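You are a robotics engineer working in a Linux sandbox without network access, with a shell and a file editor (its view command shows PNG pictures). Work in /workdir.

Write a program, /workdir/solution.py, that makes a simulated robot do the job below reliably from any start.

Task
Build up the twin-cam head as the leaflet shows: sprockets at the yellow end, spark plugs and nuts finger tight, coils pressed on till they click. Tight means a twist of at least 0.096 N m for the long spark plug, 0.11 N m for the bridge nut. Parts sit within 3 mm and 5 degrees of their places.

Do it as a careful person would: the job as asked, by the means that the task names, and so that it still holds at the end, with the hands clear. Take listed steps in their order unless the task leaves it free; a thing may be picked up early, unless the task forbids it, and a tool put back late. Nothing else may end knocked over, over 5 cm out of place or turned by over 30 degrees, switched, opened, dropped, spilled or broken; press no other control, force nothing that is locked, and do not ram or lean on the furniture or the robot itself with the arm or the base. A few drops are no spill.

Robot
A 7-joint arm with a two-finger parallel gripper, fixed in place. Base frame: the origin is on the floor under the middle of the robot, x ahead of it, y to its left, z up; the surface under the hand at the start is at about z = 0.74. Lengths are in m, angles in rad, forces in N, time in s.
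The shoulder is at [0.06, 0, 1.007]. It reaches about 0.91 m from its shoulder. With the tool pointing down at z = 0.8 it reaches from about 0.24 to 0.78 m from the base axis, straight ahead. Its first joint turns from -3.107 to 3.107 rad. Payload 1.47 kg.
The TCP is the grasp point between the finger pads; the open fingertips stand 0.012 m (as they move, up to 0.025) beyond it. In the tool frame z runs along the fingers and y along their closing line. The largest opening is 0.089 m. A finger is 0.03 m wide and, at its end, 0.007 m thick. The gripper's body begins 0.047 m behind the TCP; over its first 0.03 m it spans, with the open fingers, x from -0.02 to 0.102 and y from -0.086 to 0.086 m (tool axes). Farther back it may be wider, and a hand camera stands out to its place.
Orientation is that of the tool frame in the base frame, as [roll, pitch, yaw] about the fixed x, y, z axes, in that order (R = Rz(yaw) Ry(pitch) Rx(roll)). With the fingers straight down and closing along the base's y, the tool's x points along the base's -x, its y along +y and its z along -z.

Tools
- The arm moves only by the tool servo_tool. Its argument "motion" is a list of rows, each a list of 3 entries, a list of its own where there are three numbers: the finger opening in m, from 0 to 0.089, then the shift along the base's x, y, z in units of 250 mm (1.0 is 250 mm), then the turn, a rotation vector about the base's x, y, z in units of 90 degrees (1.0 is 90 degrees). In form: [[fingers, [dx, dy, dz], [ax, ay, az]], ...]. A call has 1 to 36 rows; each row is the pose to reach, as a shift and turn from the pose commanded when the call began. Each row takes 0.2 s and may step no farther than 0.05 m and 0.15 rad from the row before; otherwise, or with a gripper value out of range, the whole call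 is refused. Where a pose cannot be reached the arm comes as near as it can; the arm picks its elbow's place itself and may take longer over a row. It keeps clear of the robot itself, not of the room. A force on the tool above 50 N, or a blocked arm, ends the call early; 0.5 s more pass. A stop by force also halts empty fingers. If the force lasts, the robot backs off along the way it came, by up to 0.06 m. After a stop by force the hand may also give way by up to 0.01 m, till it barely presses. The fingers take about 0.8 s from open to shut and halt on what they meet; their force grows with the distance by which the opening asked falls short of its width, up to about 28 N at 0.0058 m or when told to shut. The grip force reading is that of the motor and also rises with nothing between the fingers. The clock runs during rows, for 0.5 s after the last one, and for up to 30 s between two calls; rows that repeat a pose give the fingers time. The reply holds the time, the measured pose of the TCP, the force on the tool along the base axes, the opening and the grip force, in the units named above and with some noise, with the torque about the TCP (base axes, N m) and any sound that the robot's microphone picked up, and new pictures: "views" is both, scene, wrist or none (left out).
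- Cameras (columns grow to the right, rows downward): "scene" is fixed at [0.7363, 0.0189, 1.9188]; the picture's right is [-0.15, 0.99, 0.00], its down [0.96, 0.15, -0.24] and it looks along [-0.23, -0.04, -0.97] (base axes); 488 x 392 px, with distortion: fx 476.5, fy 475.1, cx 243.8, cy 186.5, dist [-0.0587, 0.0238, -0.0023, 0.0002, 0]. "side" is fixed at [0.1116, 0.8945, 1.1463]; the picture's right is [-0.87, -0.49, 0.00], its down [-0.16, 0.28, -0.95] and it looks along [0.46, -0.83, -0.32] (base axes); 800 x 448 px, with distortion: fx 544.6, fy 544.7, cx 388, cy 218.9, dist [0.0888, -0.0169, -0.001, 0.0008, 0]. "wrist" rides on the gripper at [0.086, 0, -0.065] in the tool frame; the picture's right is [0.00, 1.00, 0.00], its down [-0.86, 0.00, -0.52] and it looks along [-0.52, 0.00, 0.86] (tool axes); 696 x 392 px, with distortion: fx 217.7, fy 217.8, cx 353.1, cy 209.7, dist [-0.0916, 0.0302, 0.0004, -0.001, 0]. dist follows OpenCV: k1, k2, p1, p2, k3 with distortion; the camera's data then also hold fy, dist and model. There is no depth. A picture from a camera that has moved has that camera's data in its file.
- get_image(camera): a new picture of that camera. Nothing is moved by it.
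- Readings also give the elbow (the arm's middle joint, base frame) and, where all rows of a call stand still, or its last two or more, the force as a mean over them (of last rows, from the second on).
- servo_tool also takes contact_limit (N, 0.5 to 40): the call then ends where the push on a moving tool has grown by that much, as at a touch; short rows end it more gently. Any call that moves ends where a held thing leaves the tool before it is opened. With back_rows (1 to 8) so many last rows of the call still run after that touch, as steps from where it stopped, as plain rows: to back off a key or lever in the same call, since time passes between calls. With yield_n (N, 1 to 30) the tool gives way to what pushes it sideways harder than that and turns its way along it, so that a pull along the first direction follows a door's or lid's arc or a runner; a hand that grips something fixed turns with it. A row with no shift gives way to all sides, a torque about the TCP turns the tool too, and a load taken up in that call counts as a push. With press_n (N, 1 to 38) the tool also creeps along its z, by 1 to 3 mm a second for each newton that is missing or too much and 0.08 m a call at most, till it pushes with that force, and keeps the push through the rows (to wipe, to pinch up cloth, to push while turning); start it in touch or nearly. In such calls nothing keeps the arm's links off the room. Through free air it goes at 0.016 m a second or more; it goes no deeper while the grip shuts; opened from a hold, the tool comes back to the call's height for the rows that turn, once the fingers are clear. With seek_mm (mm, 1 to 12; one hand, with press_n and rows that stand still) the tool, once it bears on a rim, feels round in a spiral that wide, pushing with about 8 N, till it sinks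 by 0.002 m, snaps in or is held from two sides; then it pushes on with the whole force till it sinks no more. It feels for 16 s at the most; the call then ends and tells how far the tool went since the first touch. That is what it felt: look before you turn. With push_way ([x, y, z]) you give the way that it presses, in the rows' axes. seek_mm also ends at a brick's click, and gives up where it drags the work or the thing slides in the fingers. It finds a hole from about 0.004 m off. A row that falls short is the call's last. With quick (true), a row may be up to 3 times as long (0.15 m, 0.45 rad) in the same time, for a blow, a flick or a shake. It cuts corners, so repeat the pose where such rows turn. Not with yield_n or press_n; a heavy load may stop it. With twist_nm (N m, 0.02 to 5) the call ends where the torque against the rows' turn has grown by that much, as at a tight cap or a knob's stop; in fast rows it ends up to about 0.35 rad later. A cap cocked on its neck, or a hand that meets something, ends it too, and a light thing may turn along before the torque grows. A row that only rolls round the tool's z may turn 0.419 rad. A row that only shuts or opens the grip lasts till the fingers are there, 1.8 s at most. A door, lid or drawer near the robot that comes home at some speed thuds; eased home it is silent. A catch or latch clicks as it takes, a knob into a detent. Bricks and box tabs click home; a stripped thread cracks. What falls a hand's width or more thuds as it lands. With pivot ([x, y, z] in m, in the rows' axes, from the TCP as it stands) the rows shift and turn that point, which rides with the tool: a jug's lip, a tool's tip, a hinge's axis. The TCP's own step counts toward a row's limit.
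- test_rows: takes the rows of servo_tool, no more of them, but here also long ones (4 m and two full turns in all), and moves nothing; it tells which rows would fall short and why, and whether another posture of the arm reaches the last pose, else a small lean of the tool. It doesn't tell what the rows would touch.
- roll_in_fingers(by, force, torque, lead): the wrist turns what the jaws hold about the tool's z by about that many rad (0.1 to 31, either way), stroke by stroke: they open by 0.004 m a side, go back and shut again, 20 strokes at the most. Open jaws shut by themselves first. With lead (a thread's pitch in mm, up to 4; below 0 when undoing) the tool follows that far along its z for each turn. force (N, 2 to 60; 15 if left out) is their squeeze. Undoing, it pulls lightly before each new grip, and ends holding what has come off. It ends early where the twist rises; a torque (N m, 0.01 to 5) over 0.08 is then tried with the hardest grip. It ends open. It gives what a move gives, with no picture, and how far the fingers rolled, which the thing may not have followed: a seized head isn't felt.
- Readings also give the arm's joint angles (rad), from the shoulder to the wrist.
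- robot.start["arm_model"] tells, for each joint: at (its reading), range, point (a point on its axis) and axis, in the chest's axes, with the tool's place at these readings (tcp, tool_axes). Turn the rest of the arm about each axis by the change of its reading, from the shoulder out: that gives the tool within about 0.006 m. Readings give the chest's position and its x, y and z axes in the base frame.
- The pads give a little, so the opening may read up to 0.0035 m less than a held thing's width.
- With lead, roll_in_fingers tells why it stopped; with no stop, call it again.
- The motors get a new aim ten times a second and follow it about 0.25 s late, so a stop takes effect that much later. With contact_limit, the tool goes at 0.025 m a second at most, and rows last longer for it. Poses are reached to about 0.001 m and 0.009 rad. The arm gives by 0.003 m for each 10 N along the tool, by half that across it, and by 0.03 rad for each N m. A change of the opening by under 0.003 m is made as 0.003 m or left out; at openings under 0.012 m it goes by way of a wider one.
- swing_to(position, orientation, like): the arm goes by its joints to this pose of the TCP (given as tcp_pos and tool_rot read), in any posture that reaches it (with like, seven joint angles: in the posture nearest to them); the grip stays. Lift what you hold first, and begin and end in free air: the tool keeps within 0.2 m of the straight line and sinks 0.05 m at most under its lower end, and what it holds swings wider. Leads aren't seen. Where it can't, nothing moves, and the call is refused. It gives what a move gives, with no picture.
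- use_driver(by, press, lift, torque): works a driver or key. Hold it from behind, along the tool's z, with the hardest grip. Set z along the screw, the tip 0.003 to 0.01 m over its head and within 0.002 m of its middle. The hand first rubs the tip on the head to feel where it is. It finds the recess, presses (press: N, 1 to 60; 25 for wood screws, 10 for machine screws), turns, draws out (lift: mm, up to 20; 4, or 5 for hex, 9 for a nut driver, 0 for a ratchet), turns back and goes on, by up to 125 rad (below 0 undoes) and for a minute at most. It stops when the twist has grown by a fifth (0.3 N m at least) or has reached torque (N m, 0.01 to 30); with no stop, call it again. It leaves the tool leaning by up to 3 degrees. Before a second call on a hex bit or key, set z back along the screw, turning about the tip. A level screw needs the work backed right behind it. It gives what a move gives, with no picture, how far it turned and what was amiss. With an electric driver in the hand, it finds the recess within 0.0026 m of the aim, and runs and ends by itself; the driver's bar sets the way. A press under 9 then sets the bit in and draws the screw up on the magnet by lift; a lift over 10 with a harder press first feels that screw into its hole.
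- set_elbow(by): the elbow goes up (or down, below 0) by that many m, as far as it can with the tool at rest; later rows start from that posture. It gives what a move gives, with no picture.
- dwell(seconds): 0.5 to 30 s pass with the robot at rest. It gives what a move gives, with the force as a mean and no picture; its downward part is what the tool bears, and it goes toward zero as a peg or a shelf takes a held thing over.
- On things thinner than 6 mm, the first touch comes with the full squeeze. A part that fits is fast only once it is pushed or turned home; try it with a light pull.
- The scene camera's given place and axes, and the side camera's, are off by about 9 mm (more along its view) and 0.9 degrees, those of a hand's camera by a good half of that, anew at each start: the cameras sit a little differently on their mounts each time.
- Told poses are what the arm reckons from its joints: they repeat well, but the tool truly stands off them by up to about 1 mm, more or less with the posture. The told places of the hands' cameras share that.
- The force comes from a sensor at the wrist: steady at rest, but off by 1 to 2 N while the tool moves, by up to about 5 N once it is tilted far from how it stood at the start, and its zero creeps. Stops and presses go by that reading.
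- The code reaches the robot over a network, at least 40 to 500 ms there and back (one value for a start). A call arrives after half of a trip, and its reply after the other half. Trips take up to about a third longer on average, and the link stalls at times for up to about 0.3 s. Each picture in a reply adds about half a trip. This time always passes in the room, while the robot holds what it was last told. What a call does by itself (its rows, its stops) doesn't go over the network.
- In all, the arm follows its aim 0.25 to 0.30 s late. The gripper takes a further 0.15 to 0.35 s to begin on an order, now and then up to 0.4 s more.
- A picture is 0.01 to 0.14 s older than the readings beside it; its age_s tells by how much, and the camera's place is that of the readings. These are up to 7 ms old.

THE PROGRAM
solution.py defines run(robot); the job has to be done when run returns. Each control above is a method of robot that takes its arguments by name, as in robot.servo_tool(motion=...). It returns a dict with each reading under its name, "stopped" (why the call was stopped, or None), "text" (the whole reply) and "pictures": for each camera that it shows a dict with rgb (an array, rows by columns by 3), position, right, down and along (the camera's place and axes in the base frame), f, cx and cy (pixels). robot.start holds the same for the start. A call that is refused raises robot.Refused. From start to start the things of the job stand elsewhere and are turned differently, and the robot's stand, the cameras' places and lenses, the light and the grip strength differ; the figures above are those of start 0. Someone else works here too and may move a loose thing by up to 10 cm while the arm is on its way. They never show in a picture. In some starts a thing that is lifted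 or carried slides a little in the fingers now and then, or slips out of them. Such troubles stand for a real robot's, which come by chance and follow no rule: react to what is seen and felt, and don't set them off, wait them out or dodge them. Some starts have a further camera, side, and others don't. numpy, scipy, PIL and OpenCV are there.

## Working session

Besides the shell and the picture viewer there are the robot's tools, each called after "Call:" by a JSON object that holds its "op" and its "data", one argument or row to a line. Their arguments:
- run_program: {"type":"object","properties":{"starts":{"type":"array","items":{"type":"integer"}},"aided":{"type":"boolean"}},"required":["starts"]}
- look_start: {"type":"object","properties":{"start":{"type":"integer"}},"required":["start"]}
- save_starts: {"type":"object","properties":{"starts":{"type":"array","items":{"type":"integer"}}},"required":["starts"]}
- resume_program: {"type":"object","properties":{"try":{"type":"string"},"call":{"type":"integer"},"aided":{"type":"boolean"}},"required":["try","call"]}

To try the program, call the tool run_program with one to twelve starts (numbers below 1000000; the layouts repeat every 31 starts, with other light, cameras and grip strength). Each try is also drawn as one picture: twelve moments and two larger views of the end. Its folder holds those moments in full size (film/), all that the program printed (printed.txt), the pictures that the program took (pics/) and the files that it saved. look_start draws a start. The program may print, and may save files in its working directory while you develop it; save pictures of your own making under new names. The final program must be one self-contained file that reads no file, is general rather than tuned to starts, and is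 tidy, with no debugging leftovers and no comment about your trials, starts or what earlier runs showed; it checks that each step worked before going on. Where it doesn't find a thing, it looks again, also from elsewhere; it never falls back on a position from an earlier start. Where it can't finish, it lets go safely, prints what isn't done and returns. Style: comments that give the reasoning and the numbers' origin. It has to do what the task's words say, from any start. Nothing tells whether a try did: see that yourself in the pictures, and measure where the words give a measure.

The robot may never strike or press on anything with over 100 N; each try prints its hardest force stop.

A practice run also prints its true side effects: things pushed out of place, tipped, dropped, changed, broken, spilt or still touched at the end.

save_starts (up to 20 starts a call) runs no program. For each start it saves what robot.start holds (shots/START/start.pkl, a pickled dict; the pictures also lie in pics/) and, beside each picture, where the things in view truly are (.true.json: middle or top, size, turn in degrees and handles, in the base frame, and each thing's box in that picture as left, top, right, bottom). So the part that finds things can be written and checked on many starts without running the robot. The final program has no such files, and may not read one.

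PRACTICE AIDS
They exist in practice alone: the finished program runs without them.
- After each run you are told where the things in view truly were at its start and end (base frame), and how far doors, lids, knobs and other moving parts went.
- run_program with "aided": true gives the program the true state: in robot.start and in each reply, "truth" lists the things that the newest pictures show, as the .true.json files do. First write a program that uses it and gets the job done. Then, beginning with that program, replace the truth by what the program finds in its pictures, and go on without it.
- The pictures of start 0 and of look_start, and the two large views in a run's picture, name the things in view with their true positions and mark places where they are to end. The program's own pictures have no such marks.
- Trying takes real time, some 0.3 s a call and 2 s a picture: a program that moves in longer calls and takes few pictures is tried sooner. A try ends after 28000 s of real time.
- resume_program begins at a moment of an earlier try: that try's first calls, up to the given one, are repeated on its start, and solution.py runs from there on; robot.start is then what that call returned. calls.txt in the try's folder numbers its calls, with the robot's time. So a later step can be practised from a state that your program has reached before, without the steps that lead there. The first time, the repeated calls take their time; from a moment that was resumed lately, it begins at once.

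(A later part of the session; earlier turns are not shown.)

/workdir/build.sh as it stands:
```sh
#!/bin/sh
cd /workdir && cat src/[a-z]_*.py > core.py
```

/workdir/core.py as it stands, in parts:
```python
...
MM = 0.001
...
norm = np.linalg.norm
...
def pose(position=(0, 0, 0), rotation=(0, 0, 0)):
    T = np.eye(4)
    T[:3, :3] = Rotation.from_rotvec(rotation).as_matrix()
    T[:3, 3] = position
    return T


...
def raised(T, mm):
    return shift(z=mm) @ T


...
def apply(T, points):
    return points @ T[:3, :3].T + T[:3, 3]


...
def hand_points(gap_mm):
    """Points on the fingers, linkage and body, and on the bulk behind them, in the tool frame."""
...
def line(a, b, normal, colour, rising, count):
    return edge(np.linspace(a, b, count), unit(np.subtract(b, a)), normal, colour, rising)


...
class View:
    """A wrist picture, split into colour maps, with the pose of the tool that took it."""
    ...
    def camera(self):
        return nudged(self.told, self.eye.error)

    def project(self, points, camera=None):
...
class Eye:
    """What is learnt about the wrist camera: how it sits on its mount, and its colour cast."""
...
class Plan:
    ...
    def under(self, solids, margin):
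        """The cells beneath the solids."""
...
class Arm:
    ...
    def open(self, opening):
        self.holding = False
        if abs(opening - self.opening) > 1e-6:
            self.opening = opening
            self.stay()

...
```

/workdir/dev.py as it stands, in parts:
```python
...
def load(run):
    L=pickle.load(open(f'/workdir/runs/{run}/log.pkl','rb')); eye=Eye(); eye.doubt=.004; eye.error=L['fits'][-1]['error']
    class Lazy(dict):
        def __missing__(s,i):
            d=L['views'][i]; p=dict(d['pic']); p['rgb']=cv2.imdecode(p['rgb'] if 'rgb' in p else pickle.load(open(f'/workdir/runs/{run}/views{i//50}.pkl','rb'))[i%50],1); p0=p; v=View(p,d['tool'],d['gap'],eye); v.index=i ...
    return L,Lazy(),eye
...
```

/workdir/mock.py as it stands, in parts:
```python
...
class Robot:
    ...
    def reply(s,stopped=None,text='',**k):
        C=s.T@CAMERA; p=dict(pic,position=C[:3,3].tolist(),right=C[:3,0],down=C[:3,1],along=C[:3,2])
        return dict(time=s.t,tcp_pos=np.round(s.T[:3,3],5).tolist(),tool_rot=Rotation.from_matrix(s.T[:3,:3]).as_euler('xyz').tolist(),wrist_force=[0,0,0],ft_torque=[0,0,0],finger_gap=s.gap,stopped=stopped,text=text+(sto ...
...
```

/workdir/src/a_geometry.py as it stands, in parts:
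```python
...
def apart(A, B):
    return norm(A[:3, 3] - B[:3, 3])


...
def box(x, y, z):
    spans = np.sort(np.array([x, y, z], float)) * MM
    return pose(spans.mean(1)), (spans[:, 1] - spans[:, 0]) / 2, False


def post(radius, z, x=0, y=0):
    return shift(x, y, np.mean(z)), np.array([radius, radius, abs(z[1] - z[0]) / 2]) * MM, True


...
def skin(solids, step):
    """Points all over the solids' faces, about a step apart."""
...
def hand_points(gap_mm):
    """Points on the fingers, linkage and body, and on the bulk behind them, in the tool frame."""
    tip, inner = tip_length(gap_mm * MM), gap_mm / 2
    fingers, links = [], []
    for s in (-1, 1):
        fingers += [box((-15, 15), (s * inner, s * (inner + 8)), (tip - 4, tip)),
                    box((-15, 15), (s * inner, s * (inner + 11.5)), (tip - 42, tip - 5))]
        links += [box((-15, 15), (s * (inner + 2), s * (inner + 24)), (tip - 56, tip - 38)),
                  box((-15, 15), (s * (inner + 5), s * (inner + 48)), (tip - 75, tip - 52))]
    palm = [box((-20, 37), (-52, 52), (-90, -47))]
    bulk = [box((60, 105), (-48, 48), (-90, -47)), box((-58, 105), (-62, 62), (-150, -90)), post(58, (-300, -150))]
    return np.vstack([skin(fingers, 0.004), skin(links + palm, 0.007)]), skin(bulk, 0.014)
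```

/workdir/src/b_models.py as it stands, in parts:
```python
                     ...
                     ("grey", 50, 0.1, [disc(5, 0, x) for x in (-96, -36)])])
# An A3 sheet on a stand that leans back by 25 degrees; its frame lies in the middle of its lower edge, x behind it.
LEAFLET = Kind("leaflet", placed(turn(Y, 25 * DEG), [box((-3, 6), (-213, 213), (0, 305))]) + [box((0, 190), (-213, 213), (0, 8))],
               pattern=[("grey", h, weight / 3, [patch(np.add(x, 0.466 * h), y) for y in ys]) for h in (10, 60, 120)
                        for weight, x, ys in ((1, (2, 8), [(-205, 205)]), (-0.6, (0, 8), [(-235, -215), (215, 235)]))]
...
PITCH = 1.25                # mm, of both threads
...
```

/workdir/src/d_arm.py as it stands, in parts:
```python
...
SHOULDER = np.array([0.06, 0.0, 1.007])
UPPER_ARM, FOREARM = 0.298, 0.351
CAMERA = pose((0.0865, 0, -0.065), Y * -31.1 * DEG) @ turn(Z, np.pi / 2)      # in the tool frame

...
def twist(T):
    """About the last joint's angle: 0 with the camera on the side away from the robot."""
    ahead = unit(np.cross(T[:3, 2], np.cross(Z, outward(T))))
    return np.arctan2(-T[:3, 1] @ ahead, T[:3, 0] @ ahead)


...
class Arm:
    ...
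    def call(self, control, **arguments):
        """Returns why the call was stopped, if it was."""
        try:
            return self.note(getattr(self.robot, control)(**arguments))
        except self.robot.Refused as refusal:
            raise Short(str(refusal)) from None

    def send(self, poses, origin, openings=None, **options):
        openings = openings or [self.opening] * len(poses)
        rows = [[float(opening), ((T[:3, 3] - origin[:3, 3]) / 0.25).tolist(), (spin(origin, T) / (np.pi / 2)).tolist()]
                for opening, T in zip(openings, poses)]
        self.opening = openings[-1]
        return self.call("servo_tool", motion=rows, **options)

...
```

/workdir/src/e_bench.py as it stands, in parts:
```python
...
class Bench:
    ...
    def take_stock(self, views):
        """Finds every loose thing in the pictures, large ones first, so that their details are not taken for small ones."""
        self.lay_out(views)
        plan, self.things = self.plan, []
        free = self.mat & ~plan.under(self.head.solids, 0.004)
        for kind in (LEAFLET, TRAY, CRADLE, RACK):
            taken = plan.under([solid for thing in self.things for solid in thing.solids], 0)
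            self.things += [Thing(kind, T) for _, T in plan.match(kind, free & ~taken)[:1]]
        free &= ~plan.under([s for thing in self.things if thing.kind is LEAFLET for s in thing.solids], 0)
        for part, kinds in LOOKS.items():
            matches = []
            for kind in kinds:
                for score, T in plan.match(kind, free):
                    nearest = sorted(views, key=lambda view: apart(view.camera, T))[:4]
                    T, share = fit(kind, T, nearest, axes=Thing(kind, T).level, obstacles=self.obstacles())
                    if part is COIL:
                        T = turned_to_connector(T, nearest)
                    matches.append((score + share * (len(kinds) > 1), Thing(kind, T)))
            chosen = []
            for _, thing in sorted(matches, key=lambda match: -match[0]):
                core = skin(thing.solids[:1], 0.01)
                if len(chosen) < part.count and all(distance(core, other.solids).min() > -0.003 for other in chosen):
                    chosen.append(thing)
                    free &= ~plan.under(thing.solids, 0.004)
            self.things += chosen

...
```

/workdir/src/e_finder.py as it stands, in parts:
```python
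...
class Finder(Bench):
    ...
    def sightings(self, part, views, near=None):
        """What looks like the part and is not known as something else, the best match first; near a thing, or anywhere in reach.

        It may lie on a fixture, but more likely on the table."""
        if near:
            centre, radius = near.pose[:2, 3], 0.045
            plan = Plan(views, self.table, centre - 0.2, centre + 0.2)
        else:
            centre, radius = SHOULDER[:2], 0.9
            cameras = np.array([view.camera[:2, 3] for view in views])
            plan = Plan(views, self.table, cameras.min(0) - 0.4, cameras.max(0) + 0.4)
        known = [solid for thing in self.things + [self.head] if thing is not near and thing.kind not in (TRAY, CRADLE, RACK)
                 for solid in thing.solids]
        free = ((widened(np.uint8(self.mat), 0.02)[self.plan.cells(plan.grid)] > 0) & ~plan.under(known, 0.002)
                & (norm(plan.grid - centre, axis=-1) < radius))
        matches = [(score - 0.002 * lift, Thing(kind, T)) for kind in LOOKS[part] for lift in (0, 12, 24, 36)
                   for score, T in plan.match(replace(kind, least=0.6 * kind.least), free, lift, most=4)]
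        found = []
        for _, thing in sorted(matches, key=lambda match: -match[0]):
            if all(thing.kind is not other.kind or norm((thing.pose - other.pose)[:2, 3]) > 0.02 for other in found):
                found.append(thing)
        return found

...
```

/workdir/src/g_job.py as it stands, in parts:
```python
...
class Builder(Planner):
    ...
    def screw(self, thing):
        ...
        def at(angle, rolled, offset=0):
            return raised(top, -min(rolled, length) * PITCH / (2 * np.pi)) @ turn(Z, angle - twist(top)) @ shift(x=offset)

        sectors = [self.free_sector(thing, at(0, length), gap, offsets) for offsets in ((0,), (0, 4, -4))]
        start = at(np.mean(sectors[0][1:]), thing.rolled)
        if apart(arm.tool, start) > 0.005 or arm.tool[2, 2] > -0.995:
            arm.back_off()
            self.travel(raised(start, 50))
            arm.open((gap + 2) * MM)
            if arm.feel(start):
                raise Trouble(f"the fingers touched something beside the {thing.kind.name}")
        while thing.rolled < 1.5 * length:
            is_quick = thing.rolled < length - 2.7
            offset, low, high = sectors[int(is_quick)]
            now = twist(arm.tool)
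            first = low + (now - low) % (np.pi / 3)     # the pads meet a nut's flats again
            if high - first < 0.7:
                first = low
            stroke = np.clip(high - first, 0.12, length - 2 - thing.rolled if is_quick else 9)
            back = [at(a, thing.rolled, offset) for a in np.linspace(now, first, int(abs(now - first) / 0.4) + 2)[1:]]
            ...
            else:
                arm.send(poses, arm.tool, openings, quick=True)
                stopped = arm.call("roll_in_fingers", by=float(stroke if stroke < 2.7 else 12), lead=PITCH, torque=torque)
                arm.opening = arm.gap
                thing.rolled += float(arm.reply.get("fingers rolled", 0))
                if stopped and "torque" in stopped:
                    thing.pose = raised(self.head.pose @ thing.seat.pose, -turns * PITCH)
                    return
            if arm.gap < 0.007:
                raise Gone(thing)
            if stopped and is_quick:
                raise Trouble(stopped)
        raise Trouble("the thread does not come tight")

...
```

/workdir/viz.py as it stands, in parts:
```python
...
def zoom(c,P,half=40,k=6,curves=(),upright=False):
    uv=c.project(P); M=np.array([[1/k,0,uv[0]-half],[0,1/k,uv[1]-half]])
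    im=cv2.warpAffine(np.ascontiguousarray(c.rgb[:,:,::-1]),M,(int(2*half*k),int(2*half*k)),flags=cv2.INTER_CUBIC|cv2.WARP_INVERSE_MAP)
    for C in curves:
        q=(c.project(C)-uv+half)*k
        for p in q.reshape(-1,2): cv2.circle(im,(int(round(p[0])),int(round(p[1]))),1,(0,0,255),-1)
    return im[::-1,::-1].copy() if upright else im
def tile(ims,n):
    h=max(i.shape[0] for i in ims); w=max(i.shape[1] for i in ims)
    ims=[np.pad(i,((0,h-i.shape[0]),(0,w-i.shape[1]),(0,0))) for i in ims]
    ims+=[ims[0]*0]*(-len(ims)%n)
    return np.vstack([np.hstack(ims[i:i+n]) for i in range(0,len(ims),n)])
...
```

View /workdir/v/a.png

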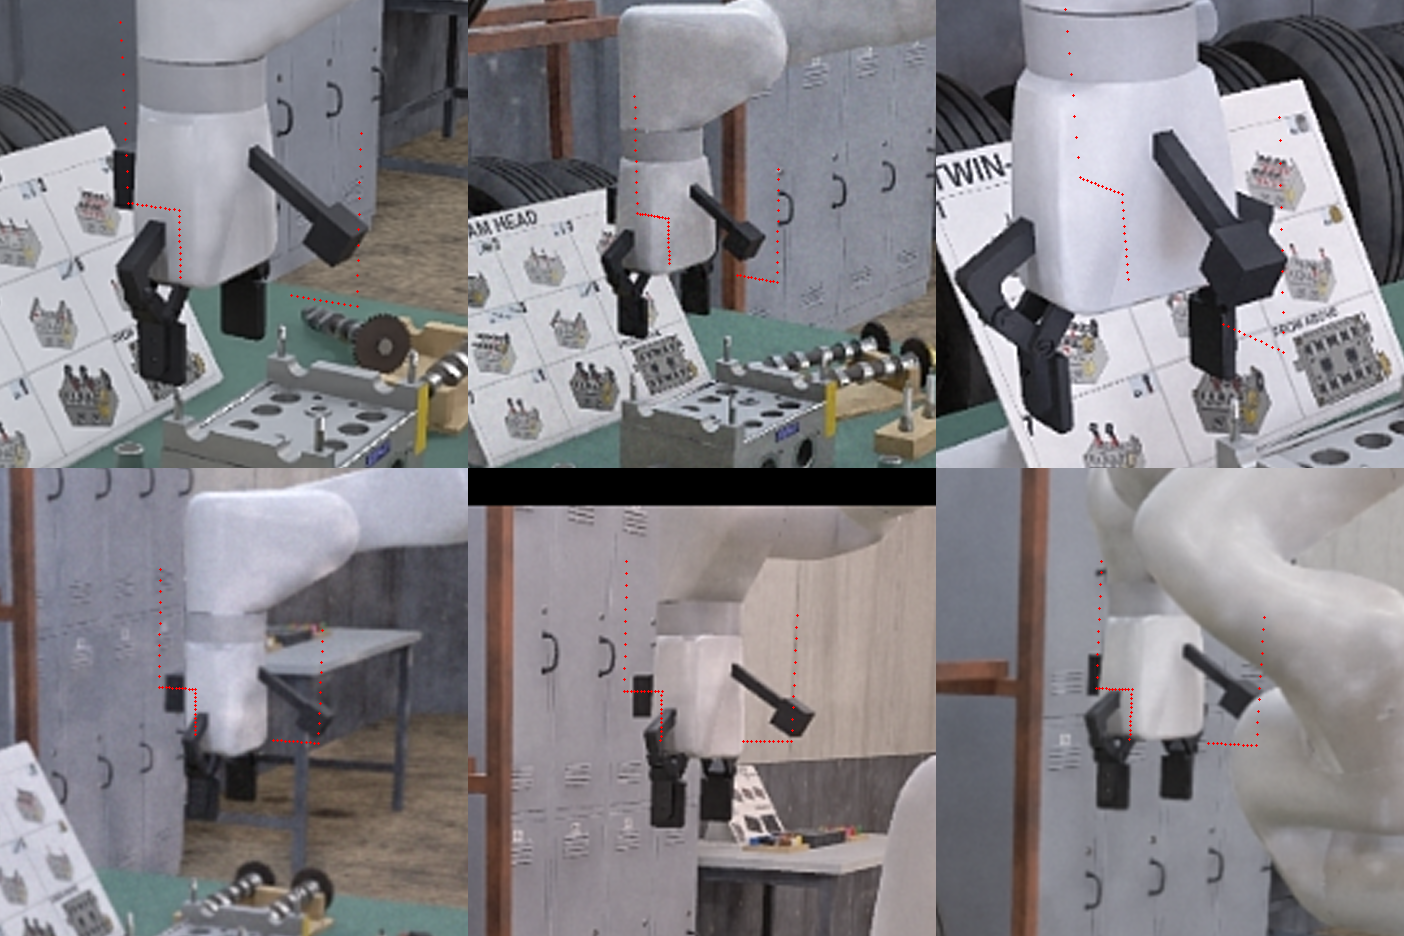

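```bash
cd /workdir && cat > d5.py <<'E'
from dev import *
import viz
ims=[]
boxes=[((-20,37),(-52,52),(-78,-47)),((-38,38),(-54,54),(-160,-78)),((-62,-38),(-20,20),(-120,-78)),((68,110),(-18,18),(-97,-50)),((38,85),(-9,9),(-128,-75))]
def wire(b):
    C=np.array(list(product(*b)),float); return [np.linspace(C[i],C[j],2) for i in range(8) for j in range(i) if (C[i]!=C[j]).sum()==1]
for s in (1,8,9,13,14,17):
    st=pickle.load(open(f'shots/{s}/start.pkl','rb'))
    T=pose(st['tcp_pos'],Rotation.from_euler('xyz',st['tool_rot']).as_rotvec())
    v=View(st['pictures']['side'],T,.089,Eye())
    P=hand_points(89)[0]; P=P[P[:,2]>-.028]; uv=v.project(apply(T,P))
    m=np.zeros(v.rgb.shape[:2],np.uint8)
    for sgn in(-1,1): cv2.fillConvexPoly(m,cv2.convexHull(np.int32(uv[P[:,1]*sgn>0]+.5)),1)
    ring_=(cv2.dilate(m,np.ones((7,7)))-m); g=np.minimum(v.rgb.mean(2),90)
    best=max(product(range(-20,21),repeat=2),key=lambda d:(lambda G:G[ring_>0].mean()-G[m>0].mean())(np.roll(g,(-d[1],-d[0]),(0,1))))
    v.centre=v.centre+best
    P0=apply(T,np.array([0.02,0,-.07])); half=.105*v.focal[0]/norm(P0-v.camera[:3,3]); k=230/half
    im=viz.zoom(v,P0,half=half,k=k)
    for b in boxes+[((-15,15),(sg*44.5,sg*55),(-30,12)) for sg in(-1,1)]:
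        for w in wire(b):
            q=(v.project(apply(T,w*MM))-v.project(P0)+half)*k; cv2.line(im,tuple(np.int32(q[0])),tuple(np.int32(q[1])),(0,0,255),1)
    ims.append(im)
cv2.imwrite('v/a.png',viz.tile(ims,3))
E
python3 d5.py
```

```text
(no output)
```

View /workdir/v/a.png

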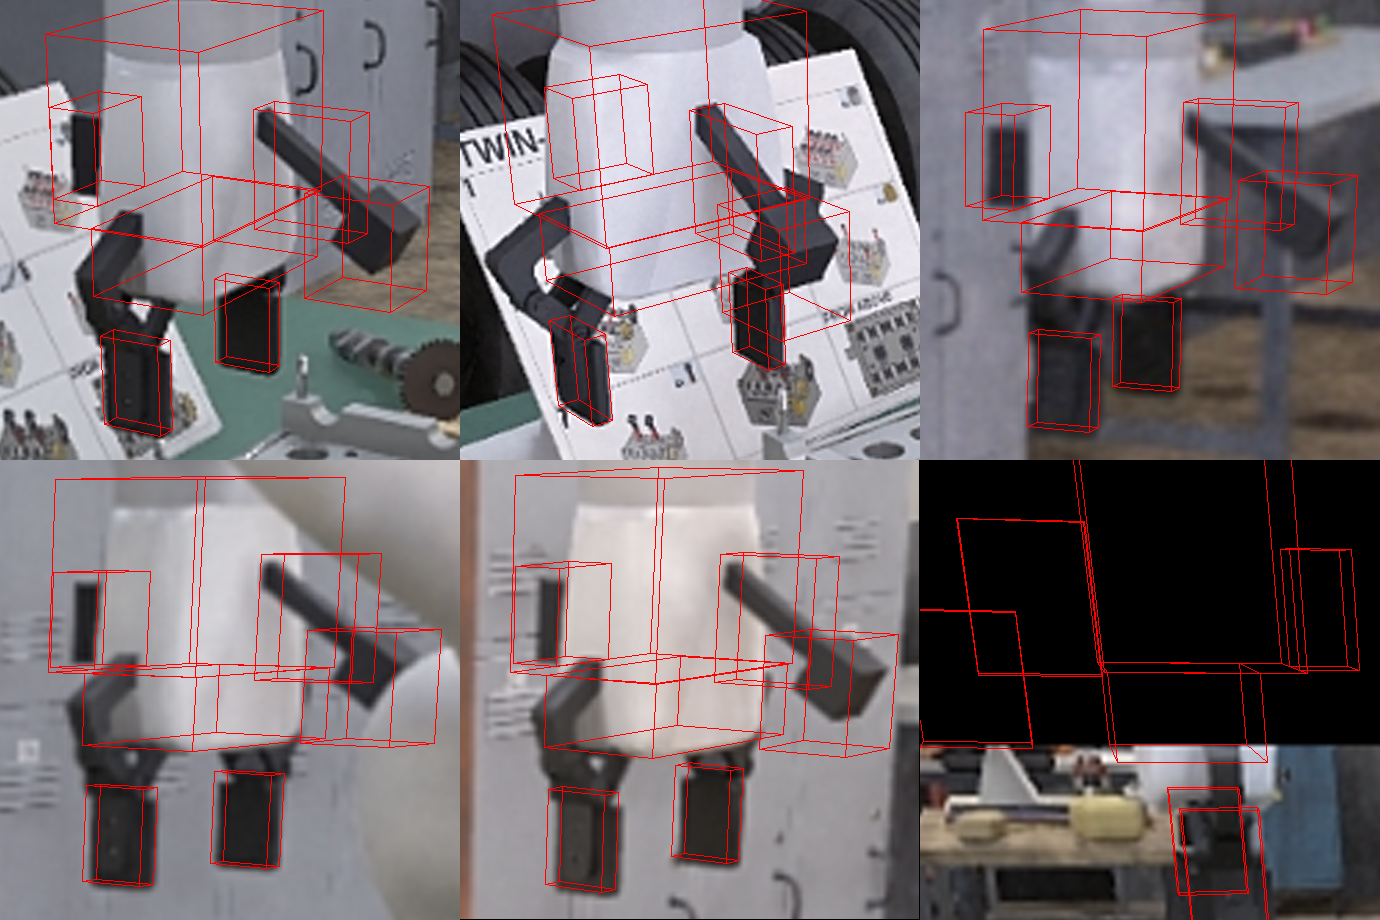

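```bash
cd /workdir && python3 - <<'E'
p='src/a_geometry.py'; s=open(p).read()
old=s[s.index("    palm = [box((-20, 37)"):]
new='''    palm = [box((-26, 37), (-52, 52), (-78, -47))]
    body = [box((-38, 38), (-52, 52), (-150, -78)), box((-62, -38), (-18, 18), (-120, -78))]
    camera = [box((68, 110), (-18, 18), (-97, -50)), box((38, 85), (-9, 9), (-128, -75))]
    # No stud fits between points that are 7 mm apart.
    return (np.vstack([skin(fingers, 0.004), skin(links + palm, 0.007)]),
            np.vstack([skin(body + camera, 0.007), skin([post(50, (-300, -150))], 0.014)]))
'''
s=s.replace(old,new).replace('"""Points on the fingers, linkage and body, and on the bulk behind them, in the tool frame."""','"""Points on what the camera sees of the hand, and on the rest of it, in the tool frame."""')
open(p,'w').write(s)
E
./build.sh; sed -n 463,556p runs/022_start3/log.txt | sed 's/  */ /g; s/ q \[.*//' | cut -c1-150 | grep -v "fit \|look "
```

```text
>> fill 16 nut 1420
>> take NUT [0.364 0.24 0.746] z[0. 0. 1.] x[1. 0. 0.] hand[ 0. -0. -1.] twist -7 mounts True 1428
 shut [0.3645 0.2396 0.7695] gap 0.0129 F [-0.3, -0.1, 1.0] T [0.0, 0.0, -0.01] ['mean force: [-0.28, 0.0, 0.92]']
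 grip [144] kept 0.92 best 0.92 gap 0.0129 
 grip [145] kept 0.62 best 0.64 gap 0.0129 
 stop feel 1456 [0.5006, -0.0922, 0.9072] F [1.2, 0.1, -2.4] g 0.0129 stopped in row 5: the force on the tool changed by as much as was asked; the com
 insert [ 0.5015 -0.0919 0.9086] gap 0.0211 F [-0.2, 0.0, 0.9] T [-0.03, 0.02, -0.01] ['mean force: [-0.25, 0.04, 0.96]']
 stroke 1463 [0.503, -0.0889, 0.9074] F [0.9, -0.6, 0.9] T [0.0, -0.03, -0.02] g 0.0129 q7 1.88
 stroke 1467 [0.5031, -0.0885, 0.9065] F [1.7, -0.5, 0.8] T [0.0, -0.04, -0.02] g 0.0132 q7 1.894
 stroke 1472 [0.503, -0.0887, 0.9063] F [1.7, 0.3, 1.0] T [-0.03, -0.02, -0.02] g 0.0132 q7 1.887
 stroke 1478 [0.5035, -0.0884, 0.9049] F [1.9, 2.2, 0.9] T [0.1, -0.13, 0.0] g 0.0132 q7 1.895
 stroke 1482 [0.5029, -0.0888, 0.905] F [0.4, 2.9, 0.8] T [-0.03, -0.02, 0.01] g 0.0132 q7 1.892
 stroke 1487 [0.503, -0.0886, 0.9051] F [1.6, 3.8, 1.0] T [0.05, -0.04, 0.0] g 0.0132 q7 1.885
 stroke 1492 [0.5031, -0.0884, 0.9047] F [1.8, 2.4, 0.7] T [0.07, -0.05, 0.01] g 0.0129 q7 1.888
 stroke 1497 [0.5033, -0.0885, 0.9043] F [1.8, 4.0, 1.2] T [0.13, -0.08, 0.0] g 0.0129 q7 1.892
 stroke 1502 [0.5028, -0.0886, 0.9036] F [1.3, 5.7, 1.1] T [0.01, -0.06, -0.02] g 0.0132 q7 1.885
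 stroke 1508 [0.5027, -0.0889, 0.9035] F [0.6, 3.6, 0.9] T [0.03, -0.06, 0.0] g 0.0132 q7 1.894
 stroke 1513 [0.5034, -0.088, 0.9021] F [2.4, 4.7, 0.8] T [0.12, -0.09, -0.01] g 0.0129 q7 1.897
 stroke 1518 [0.5029, -0.0886, 0.9033] F [4.7, 6.0, 0.9] T [0.18, -0.21, 0.0] g 0.0132 q7 1.888
 stroke 1523 [0.5032, -0.0883, 0.9015] F [4.7, 6.8, 0.9] T [0.14, -0.15, 0.0] g 0.0132 q7 1.892
 stroke 1528 [0.5037, -0.0876, 0.9023] F [5.9, 8.4, 1.0] T [0.15, -0.08, 0.01] g 0.0129 q7 1.888
 stroke 1534 [0.5041, -0.0864, 0.9014] F [7.3, 11.6, 0.9] T [0.25, -0.16, -0.02] g 0.0129 q7 1.881
 stroke 1539 [0.5039, -0.0868, 0.9034] F [7.4, 15.5, 3.1] T [0.36, -0.19, -0.01] g 0.0129 q7 1.895
 stroke 1544 [0.5032, -0.0887, 0.9015] F [5.0, 16.7, 7.2] T [0.34, -0.16, -0.01] g 0.0132 q7 1.895
 stroke 1547 [0.5, -0.1015, 0.8985] F [9.6, 2.1, 1.2] T [0.02, -0.28, -0.12] g 0.0221 q7 0.859
 stop g 1559 [0.5029, -0.0996, 0.9004] F [-0.4, 0.0, 1.0] g 0.0211 the twist at the wrist rose to the torque asked for ['mean force: [-0.62, 0.18, 0.8
 screw [ 0.5029 -0.0996 0.9004] gap 0.0211 F [-0.4, 0.0, 1.0] T [-0.01, -0.02, -0.02] 35.64 ['mean force: [-0.62, 0.18, 0.85]', 'fingers rolled: 0.175
 real 280 rss 378
>> fill 17 nut 1568
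>> take NUT [0.4354 0.2944 0.746 ] z[0. 0. 1.] x[1. 0. 0.] hand[ 0. -0. -1.] twist -7 mounts True 1576
 shut [0.4353 0.2943 0.7699] gap 0.0132 F [-0.6, 0.2, 0.9] T [-0.04, -0.04, -0.01] ['mean force: [-0.53, 0.16, 0.91]']
 grip [149] kept 0.92 best 0.92 gap 0.0132 
 grip [150] kept 0.86 best 0.79 gap 0.0132 
 stop feel 1605 [0.6386, -0.0928, 0.9071] F [-0.6, 0.0, 1.7] g 0.0132 stopped in row 5: the force on the tool changed by as much as was asked; the com
 insert [ 0.6386 -0.0928 0.9071] gap 0.0211 F [-0.5, 0.1, 1.3] T [-0.04, -0.03, -0.02] ['mean force: [-0.58, 0.09, 1.26]']
 stroke 1611 [0.6427, -0.0905, 0.9067] F [3.1, 0.9, 0.9] T [-0.07, -0.09, -0.01] g 0.0129 q7 -0.583
 stroke 1615 [0.6421, -0.0907, 0.9075] F [1.6, 1.2, 0.8] T [-0.06, -0.05, -0.03] g 0.0129 q7 -0.593
 stroke 1618 [0.6415, -0.0914, 0.9067] F [-3.3, 1.2, 1.2] T [-0.09, -0.04, 0.0] g 0.0132 q7 -0.588
 stroke 1622 [0.6422, -0.0909, 0.9061] F [-2.6, 1.5, 1.1] T [-0.08, -0.03, -0.03] g 0.0129 q7 -0.588
 stroke 1626 [0.6428, -0.0903, 0.9068] F [0.7, -0.5, 1.2] T [-0.08, -0.06, -0.02] g 0.0129 q7 -0.595
 stroke 1629 [0.6423, -0.0907, 0.9059] F [3.0, 0.1, 1.0] T [-0.03, -0.15, -0.01] g 0.0129 q7 -0.585
 stroke 1633 [0.6424, -0.0909, 0.9056] F [2.4, -0.5, 0.9] T [-0.05, -0.11, 0.01] g 0.0129 q7 -0.586
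 stroke 1637 [0.643, -0.0905, 0.9054] F [3.2, 0.0, 0.9] T [-0.13, -0.16, 0.0] g 0.0129 q7 -0.595
 stroke 1640 [0.6418, -0.091, 0.9055] F [3.5, 0.2, 1.0] T [-0.05, -0.09, 0.01] g 0.0129 q7 -0.595
 stroke 1644 [0.6409, -0.0913, 0.9058] F [-0.3, -0.5, 1.3] T [-0.06, -0.08, -0.03] g 0.0129 q7 -0.581
 stroke 1648 [0.6419, -0.0911, 0.9042] F [-2.9, 0.8, 0.8] T [-0.11, -0.01, -0.03] g 0.0129 q7 -0.588
 stroke 1652 [0.6419, -0.0912, 0.9051] F [-4.4, 0.7, 1.6] T [-0.08, -0.02, 0.0] g 0.0132 q7 -0.583
 stroke 1655 [0.6423, -0.0906, 0.9044] F [-3.8, 1.1, 1.7] T [0.02, 0.05, -0.01] g 0.0129 q7 -0.592
 stroke 1659 [0.643, -0.0905, 0.9038] F [0.1, -0.1, 1.1] T [-0.1, -0.08, -0.03] g 0.0129 q7 -0.602
 stroke 1663 [0.6432, -0.09, 0.906] F [5.0, -1.1, 0.8] T [-0.17, -0.23, 0.0] g 0.0129 q7 -0.586
 stroke 1667 [0.6422, -0.0907, 0.9042] F [5.4, -1.2, 1.0] T [-0.06, -0.3, 0.01] g 0.0132 q7 -0.59
 stroke 1672 [0.6413, -0.0912, 0.904] F [2.0, 0.7, 1.9] T [-0.09, -0.05, 0.0] g 0.0129 q7 -0.592
 stroke 1676 [0.6417, -0.0912, 0.903] F [-0.9, 0.5, 3.2] T [-0.05, 0.01, -0.03] g 0.0132 q7 -0.586
 stroke 1680 [0.6418, -0.0912, 0.9026] F [-2.5, 1.4, 1.6] T [-0.12, 0.0, -0.04] g 0.0132 q7 -0.595
 stroke 1683 [0.6418, -0.091, 0.9033] F [-2.8, 0.9, 1.8] T [-0.08, -0.03, -0.04] g 0.0132 q7 -0.593
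 stroke 1687 [0.6428, -0.0904, 0.9025] F [0.7, 2.1, 1.0] T [-0.1, -0.05, -0.03] g 0.0129 q7 -0.604
 stroke 1690 [0.6423, -0.0907, 0.9022] F [0.5, -0.1, 1.0] T [-0.09, -0.06, -0.02] g 0.0129 q7 -0.597
 stroke 1694 [0.6423, -0.0907, 0.903] F [2.8, 0.1, 1.0] T [-0.06, -0.09, -0.01] g 0.0129 q7 -0.609
 stroke 1698 [0.6423, -0.0907, 0.9027] F [3.3, -0.3, 1.2] T [-0.15, -0.18, 0.01] g 0.0129 q7 -0.588
 stroke 1702 [0.6426, -0.0906, 0.9017] F [3.6, 0.1, 0.9] T [-0.06, -0.27, -0.01] g 0.0129 q7 -0.59
 stroke 1706 [0.6421, -0.0907, 0.902] F [3.8, 0.0, 0.9] T [-0.03, -0.11, 0.01] g 0.0132 q7 -0.592
 stroke 1710 [0.6416, -0.0911, 0.9015] F [1.7, 1.2, 1.1] T [-0.08, -0.06, 0.01] g 0.0132 q7 -0.588
 stroke 1714 [0.6421, -0.0907, 0.9016] F [1.6, 1.2, 0.9] T [-0.09, -0.03, 0.01] g 0.0132 q7 -0.597
 stroke 1718 [0.6414, -0.0912, 0.901] F [-2.9, 1.5, 1.5] T [-0.04, -0.05, -0.03] g 0.0132 q7 -0.6
 stroke 1722 [0.6416, -0.091, 0.9014] F [-3.6, 1.5, 1.9] T [0.02, 0.04, 0.0] g 0.0132 q7 -0.599
 stroke 1725 [0.6422, -0.0909, 0.9009] F [-1.7, 0.7, 1.0] T [-0.12, -0.01, -0.03] g 0.0129 q7 -0.607
 stroke 1729 [0.6427, -0.0905, 0.9001] F [2.7, -0.8, 1.4] T [-0.1, -0.05, 0.01] g 0.0129 q7 -0.595
 stroke 1732 [0.6428, -0.0904, 0.9006] F [3.8, 0.2, 0.9] T [-0.06, -0.08, 0.02] g 0.0129 q7 -0.602
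 stroke 1736 [0.6421, -0.0895, 0.9006] F [3.6, 0.1, 1.0] T [-0.03, -0.23, 0.01] g 0.0129 q7 -0.859
 stroke 1739 [0.6377, -0.0927, 0.9008] F [-0.3, 0.7, 1.3] T [-0.13, -0.01, -0.01] g 0.0205 q7 -1.848
 stroke 1749 [0.6381, -0.0927, 0.8998] F [-0.7, 0.3, 0.9] T [-0.07, -0.07, 0.0] g 0.0211 q7 -1.798
 stroke 1765 [0.6388, -0.0931, 0.9005] F [-0.3, 0.3, 0.8] T [-0.07, 0.0, -0.01] g 0.0208 q7 -1.871
 stop g 1777 [0.639, -0.0931, 0.9004] F [-0.6, 0.4, 0.9] g 0.0215 the twist at the wrist rose to the torque asked for ['mean force: [-0.59, 0.44, 0.92
 screw [ 0.639 -0.0931 0.9004] gap 0.0215 F [-0.6, 0.4, 0.9] T [-0.09, -0.06, -0.03] 37.86 ['mean force: [-0.59, 0.44, 0.92]', 'fingers rolled: 0.017'
 real 432 rss 378
>> fill 18 coil 1787
```

```bash
cd /workdir && python3 - <<'E'
p='src/g_job.py'; s=open(p).read()
old=s[s.index("        while thing.rolled < 1.5 * length:"):s.index("            if arm.gap < 0.007:")]
new='''        origin = arm.tool
        while thing.rolled < 1.7 * length:
            is_quick = thing.rolled < length - 2.7
            offset, low, high = sectors[int(is_quick)]
            now = twist(origin)
            first = low + (now - low) % (np.pi / 3)     # the pads meet a nut's flats again
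            if high - first < 0.7:
                first = low
            stroke = np.clip(high - first, 0.12, length - 2 - thing.rolled if is_quick else 9)
            back = [at(a, thing.rolled, offset) for a in np.linspace(now, first, int(abs(now - first) / 0.4) + 2)[1:]]
            poses, openings = [origin] + back + back[-1:], [gap * MM] * (len(back) + 2)
            if is_quick:
                ahead = [at(first + a, thing.rolled + a, offset) for a in np.linspace(0, stroke, int(stroke / 0.4) + 2)]
                stopped = arm.send(poses + ahead + ahead[-1:], origin, openings + [0] * (len(ahead) + 1), quick=True)
                # The thread now holds the hand, so what it misses its pose by is not sag, and must not be made up for.
                origin, thing.rolled = ahead[-1], thing.rolled + stroke
                # The arm gives by 0.15 mm for each N across it, so the push along the closing line tells how far it is off.
                top[:3, 3] += origin[:3, 1] * (origin[:3, 1] @ arm.reply["wrist_force"]) * 0.15 * MM / 2
            else:
                arm.send(poses, origin, openings, quick=True)
                stopped = arm.call("roll_in_fingers", by=float(stroke if stroke < 2.7 else 12), lead=PITCH, torque=torque)
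                origin, arm.opening = arm.tool, arm.gap
                thing.rolled += float(arm.reply.get("fingers rolled", 0))
                if stopped and "torque" in stopped:
                    thing.pose = raised(self.head.pose @ thing.seat.pose, -turns * PITCH)
                    return
'''
s=s.replace(old,new); open(p,'w').write(s)
p='src/b_models.py'; s=open(p).read()
s=s.replace("""# An A3 sheet on a stand that leans back by 25 degrees; its frame lies in the middle of its lower edge, x behind it.
""","""# An A3 sheet on a stand that leans back by 25 degrees; its frame lies in the middle of its lower edge, x behind it.
# Its foot is drawn out over the mat that it hides, or its drawings would be taken for things that lie there.
""").replace("box((0, 190), (-213, 213), (0, 8))","box((0, 400), (-213, 213), (0, 8))"); open(p,'w').write(s)
p='src/e_bench.py'; s=open(p).read()
s=s.replace("""        free = self.mat & ~plan.under(self.head.solids, 0.004)
""","""        free = self.mat & ~plan.under(self.head.solids, 0.004) & (norm(plan.grid - SHOULDER[:2], axis=-1) < REACH)
"""); open(p,'w').write(s)
p='src/e_finder.py'; s=open(p).read()
s=s.replace("centre, radius = SHOULDER[:2], 0.9","centre, radius = SHOULDER[:2], REACH"); open(p,'w').write(s)
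p='src/d_arm.py'; s=open(p).read()
s=s.replace("UPPER_ARM, FOREARM = 0.298, 0.351\n","UPPER_ARM, FOREARM, REACH = 0.298, 0.351, 0.91\n"); open(p,'w').write(s)
E
./build.sh; cat solution.py; timeout 550 python3 mock.py 017_start1 0.02 1; grep -c TROUBLE /tmp/mock/log.txt; grep -E "TROUBLE|Trace|overreach" /tmp/mock/log.txt | head
```

```text
import sys; sys.path.insert(0,'/workdir')
import dev
def run(robot): dev.main(robot)
tappet: it slipped out of the fingers
nut: it slipped out of the fingers
nut: there is no way to take the nut
nut: there is no way to take the nut
nut: there is no way to take the nut
nut: there is no way to take the nut
nut: there is no way to take the nut
nut: there is no way to take the nut
nut: there is no way to take the nut
nut: there is no way to take the nut
nut: there is no way to take the nut
nut: there is no way to take the nut
nut: there is no way to take the nut
nut: there is no way to take the nut
nut: there is no way to take the nut
nut: there is no way to take the nut
Not done: nut, coil, coil
sim 1363 real 64
16
!! TROUBLE insert it slipped out of the fingers 209
!! TROUBLE insert it slipped out of the fingers 1053
!! TROUBLE bring there is no way to take the nut 1222
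!! TROUBLE bring there is no way to take the nut 1233
!! TROUBLE bring there is no way to take the nut 1243
!! TROUBLE bring there is no way to take the nut 1254
!! TROUBLE bring there is no way to take the nut 1265
!! TROUBLE bring there is no way to take the nut 1275
!! TROUBLE bring there is no way to take the nut 1286
!! TROUBLE bring there is no way to take the nut 1296
```

```bash
cd /workdir && n=$(grep -n "slipped" /tmp/mock/log.txt | tail -1 | cut -d: -f1); sed -n "$n,\$p" /tmp/mock/log.txt | grep -v "fit \|look " | head -24 | sed 's/  */ /g' | cut -c1-170; grep -E "^    (coil|rack|cradle)" runs/017_start1/log.txt
```

```text
!! TROUBLE insert it slipped out of the fingers 1053
>> free_hand 1053
>> search nut F_NUT [ 0.4023 -0.0776 0.8962] z[ 0. -0. 1.] x[-0.19 -0.98 -0. ] 1054
>> examine F_NUT [ 0.5284 -0.459 0.7492] z[-0.8 -0.56 -0.21] x[ 0.17 0.12 -0.98] 1063
 found F_NUT [ 0.5284 -0.459 0.7492] z[-0.8 -0.56 -0.21] x[ 0.17 0.12 -0.98] 0.9
>> take NUT [0.3797 0.483 0.7472] z[0. 0. 1.] x[1. 0. 0.] hand[ 0. -0. -1.] twist -4 mounts True 1081
 shut [0.3797 0.483 0.7712] gap 0.014 F [0, 0, 0] T [0, 0, 0] ['']
 grip [144] kept 0.9 best 0.9 gap 0.014 
 grip [145] kept 0.9 best 0.9 gap 0.014 
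 stop feel 1102 [0.45173, -0.09165, 0.90844] F [0, 0, 0] g 0.014 touch []
 insert [ 0.4517 -0.0916 0.9084] gap 0.022 F [0, 0, 0] T [0, 0, 0] ['']
 stroke 1106 [0.45355, -0.08809, 0.90824] F [0, 0, 0] T [0, 0, 0] g 0.012 q7 1.8247575755676648
 stroke 1108 [0.45355, -0.08809, 0.90804] F [0, 0, 0] T [0, 0, 0] g 0.012 q7 1.8247575755676648
 stroke 1111 [0.45355, -0.08809, 0.90783] F [0, 0, 0] T [0, 0, 0] g 0.012 q7 1.8247575755676648
 stroke 1114 [0.45355, -0.08809, 0.90762] F [0, 0, 0] T [0, 0, 0] g 0.012 q7 1.8247575755676648
 stroke 1116 [0.45355, -0.08809, 0.90742] F [0, 0, 0] T [0, 0, 0] g 0.012 q7 1.8247575755676648
 stroke 1119 [0.45355, -0.08809, 0.90721] F [0, 0, 0] T [0, 0, 0] g 0.012 q7 1.8247575755676648
 stroke 1122 [0.45355, -0.08809, 0.907] F [0, 0, 0] T [0, 0, 0] g 0.012 q7 1.8247575755676648
 stroke 1125 [0.45355, -0.08809, 0.9068] F [0, 0, 0] T [0, 0, 0] g 0.012 q7 1.8247575755676648
 stroke 1127 [0.45355, -0.08809, 0.90659] F [0, 0, 0] T [0, 0, 0] g 0.012 q7 1.8247575755676648
 stroke 1130 [0.45355, -0.08809, 0.90639] F [0, 0, 0] T [0, 0, 0] g 0.012 q7 1.8247575755676648
 stroke 1133 [0.45355, -0.08809, 0.90618] F [0, 0, 0] T [0, 0, 0] g 0.012 q7 1.8247575755676648
 stroke 1135 [0.45355, -0.08809, 0.90597] F [0, 0, 0] T [0, 0, 0] g 0.012 q7 1.8247575755676648
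 stroke 1138 [0.45355, -0.08809, 0.90577] F [0, 0, 0] T [0, 0, 0] g 0.012 q7 1.8247575755676648
    cradle [ 0.547  -0.336   0.7412] 91
    rack [ 0.3835 -0.286   0.7412] -87
    coil [ 0.3204 -0.3909  0.7549] -123
    coil [ 0.3846 -0.3172  0.8016] -170
```

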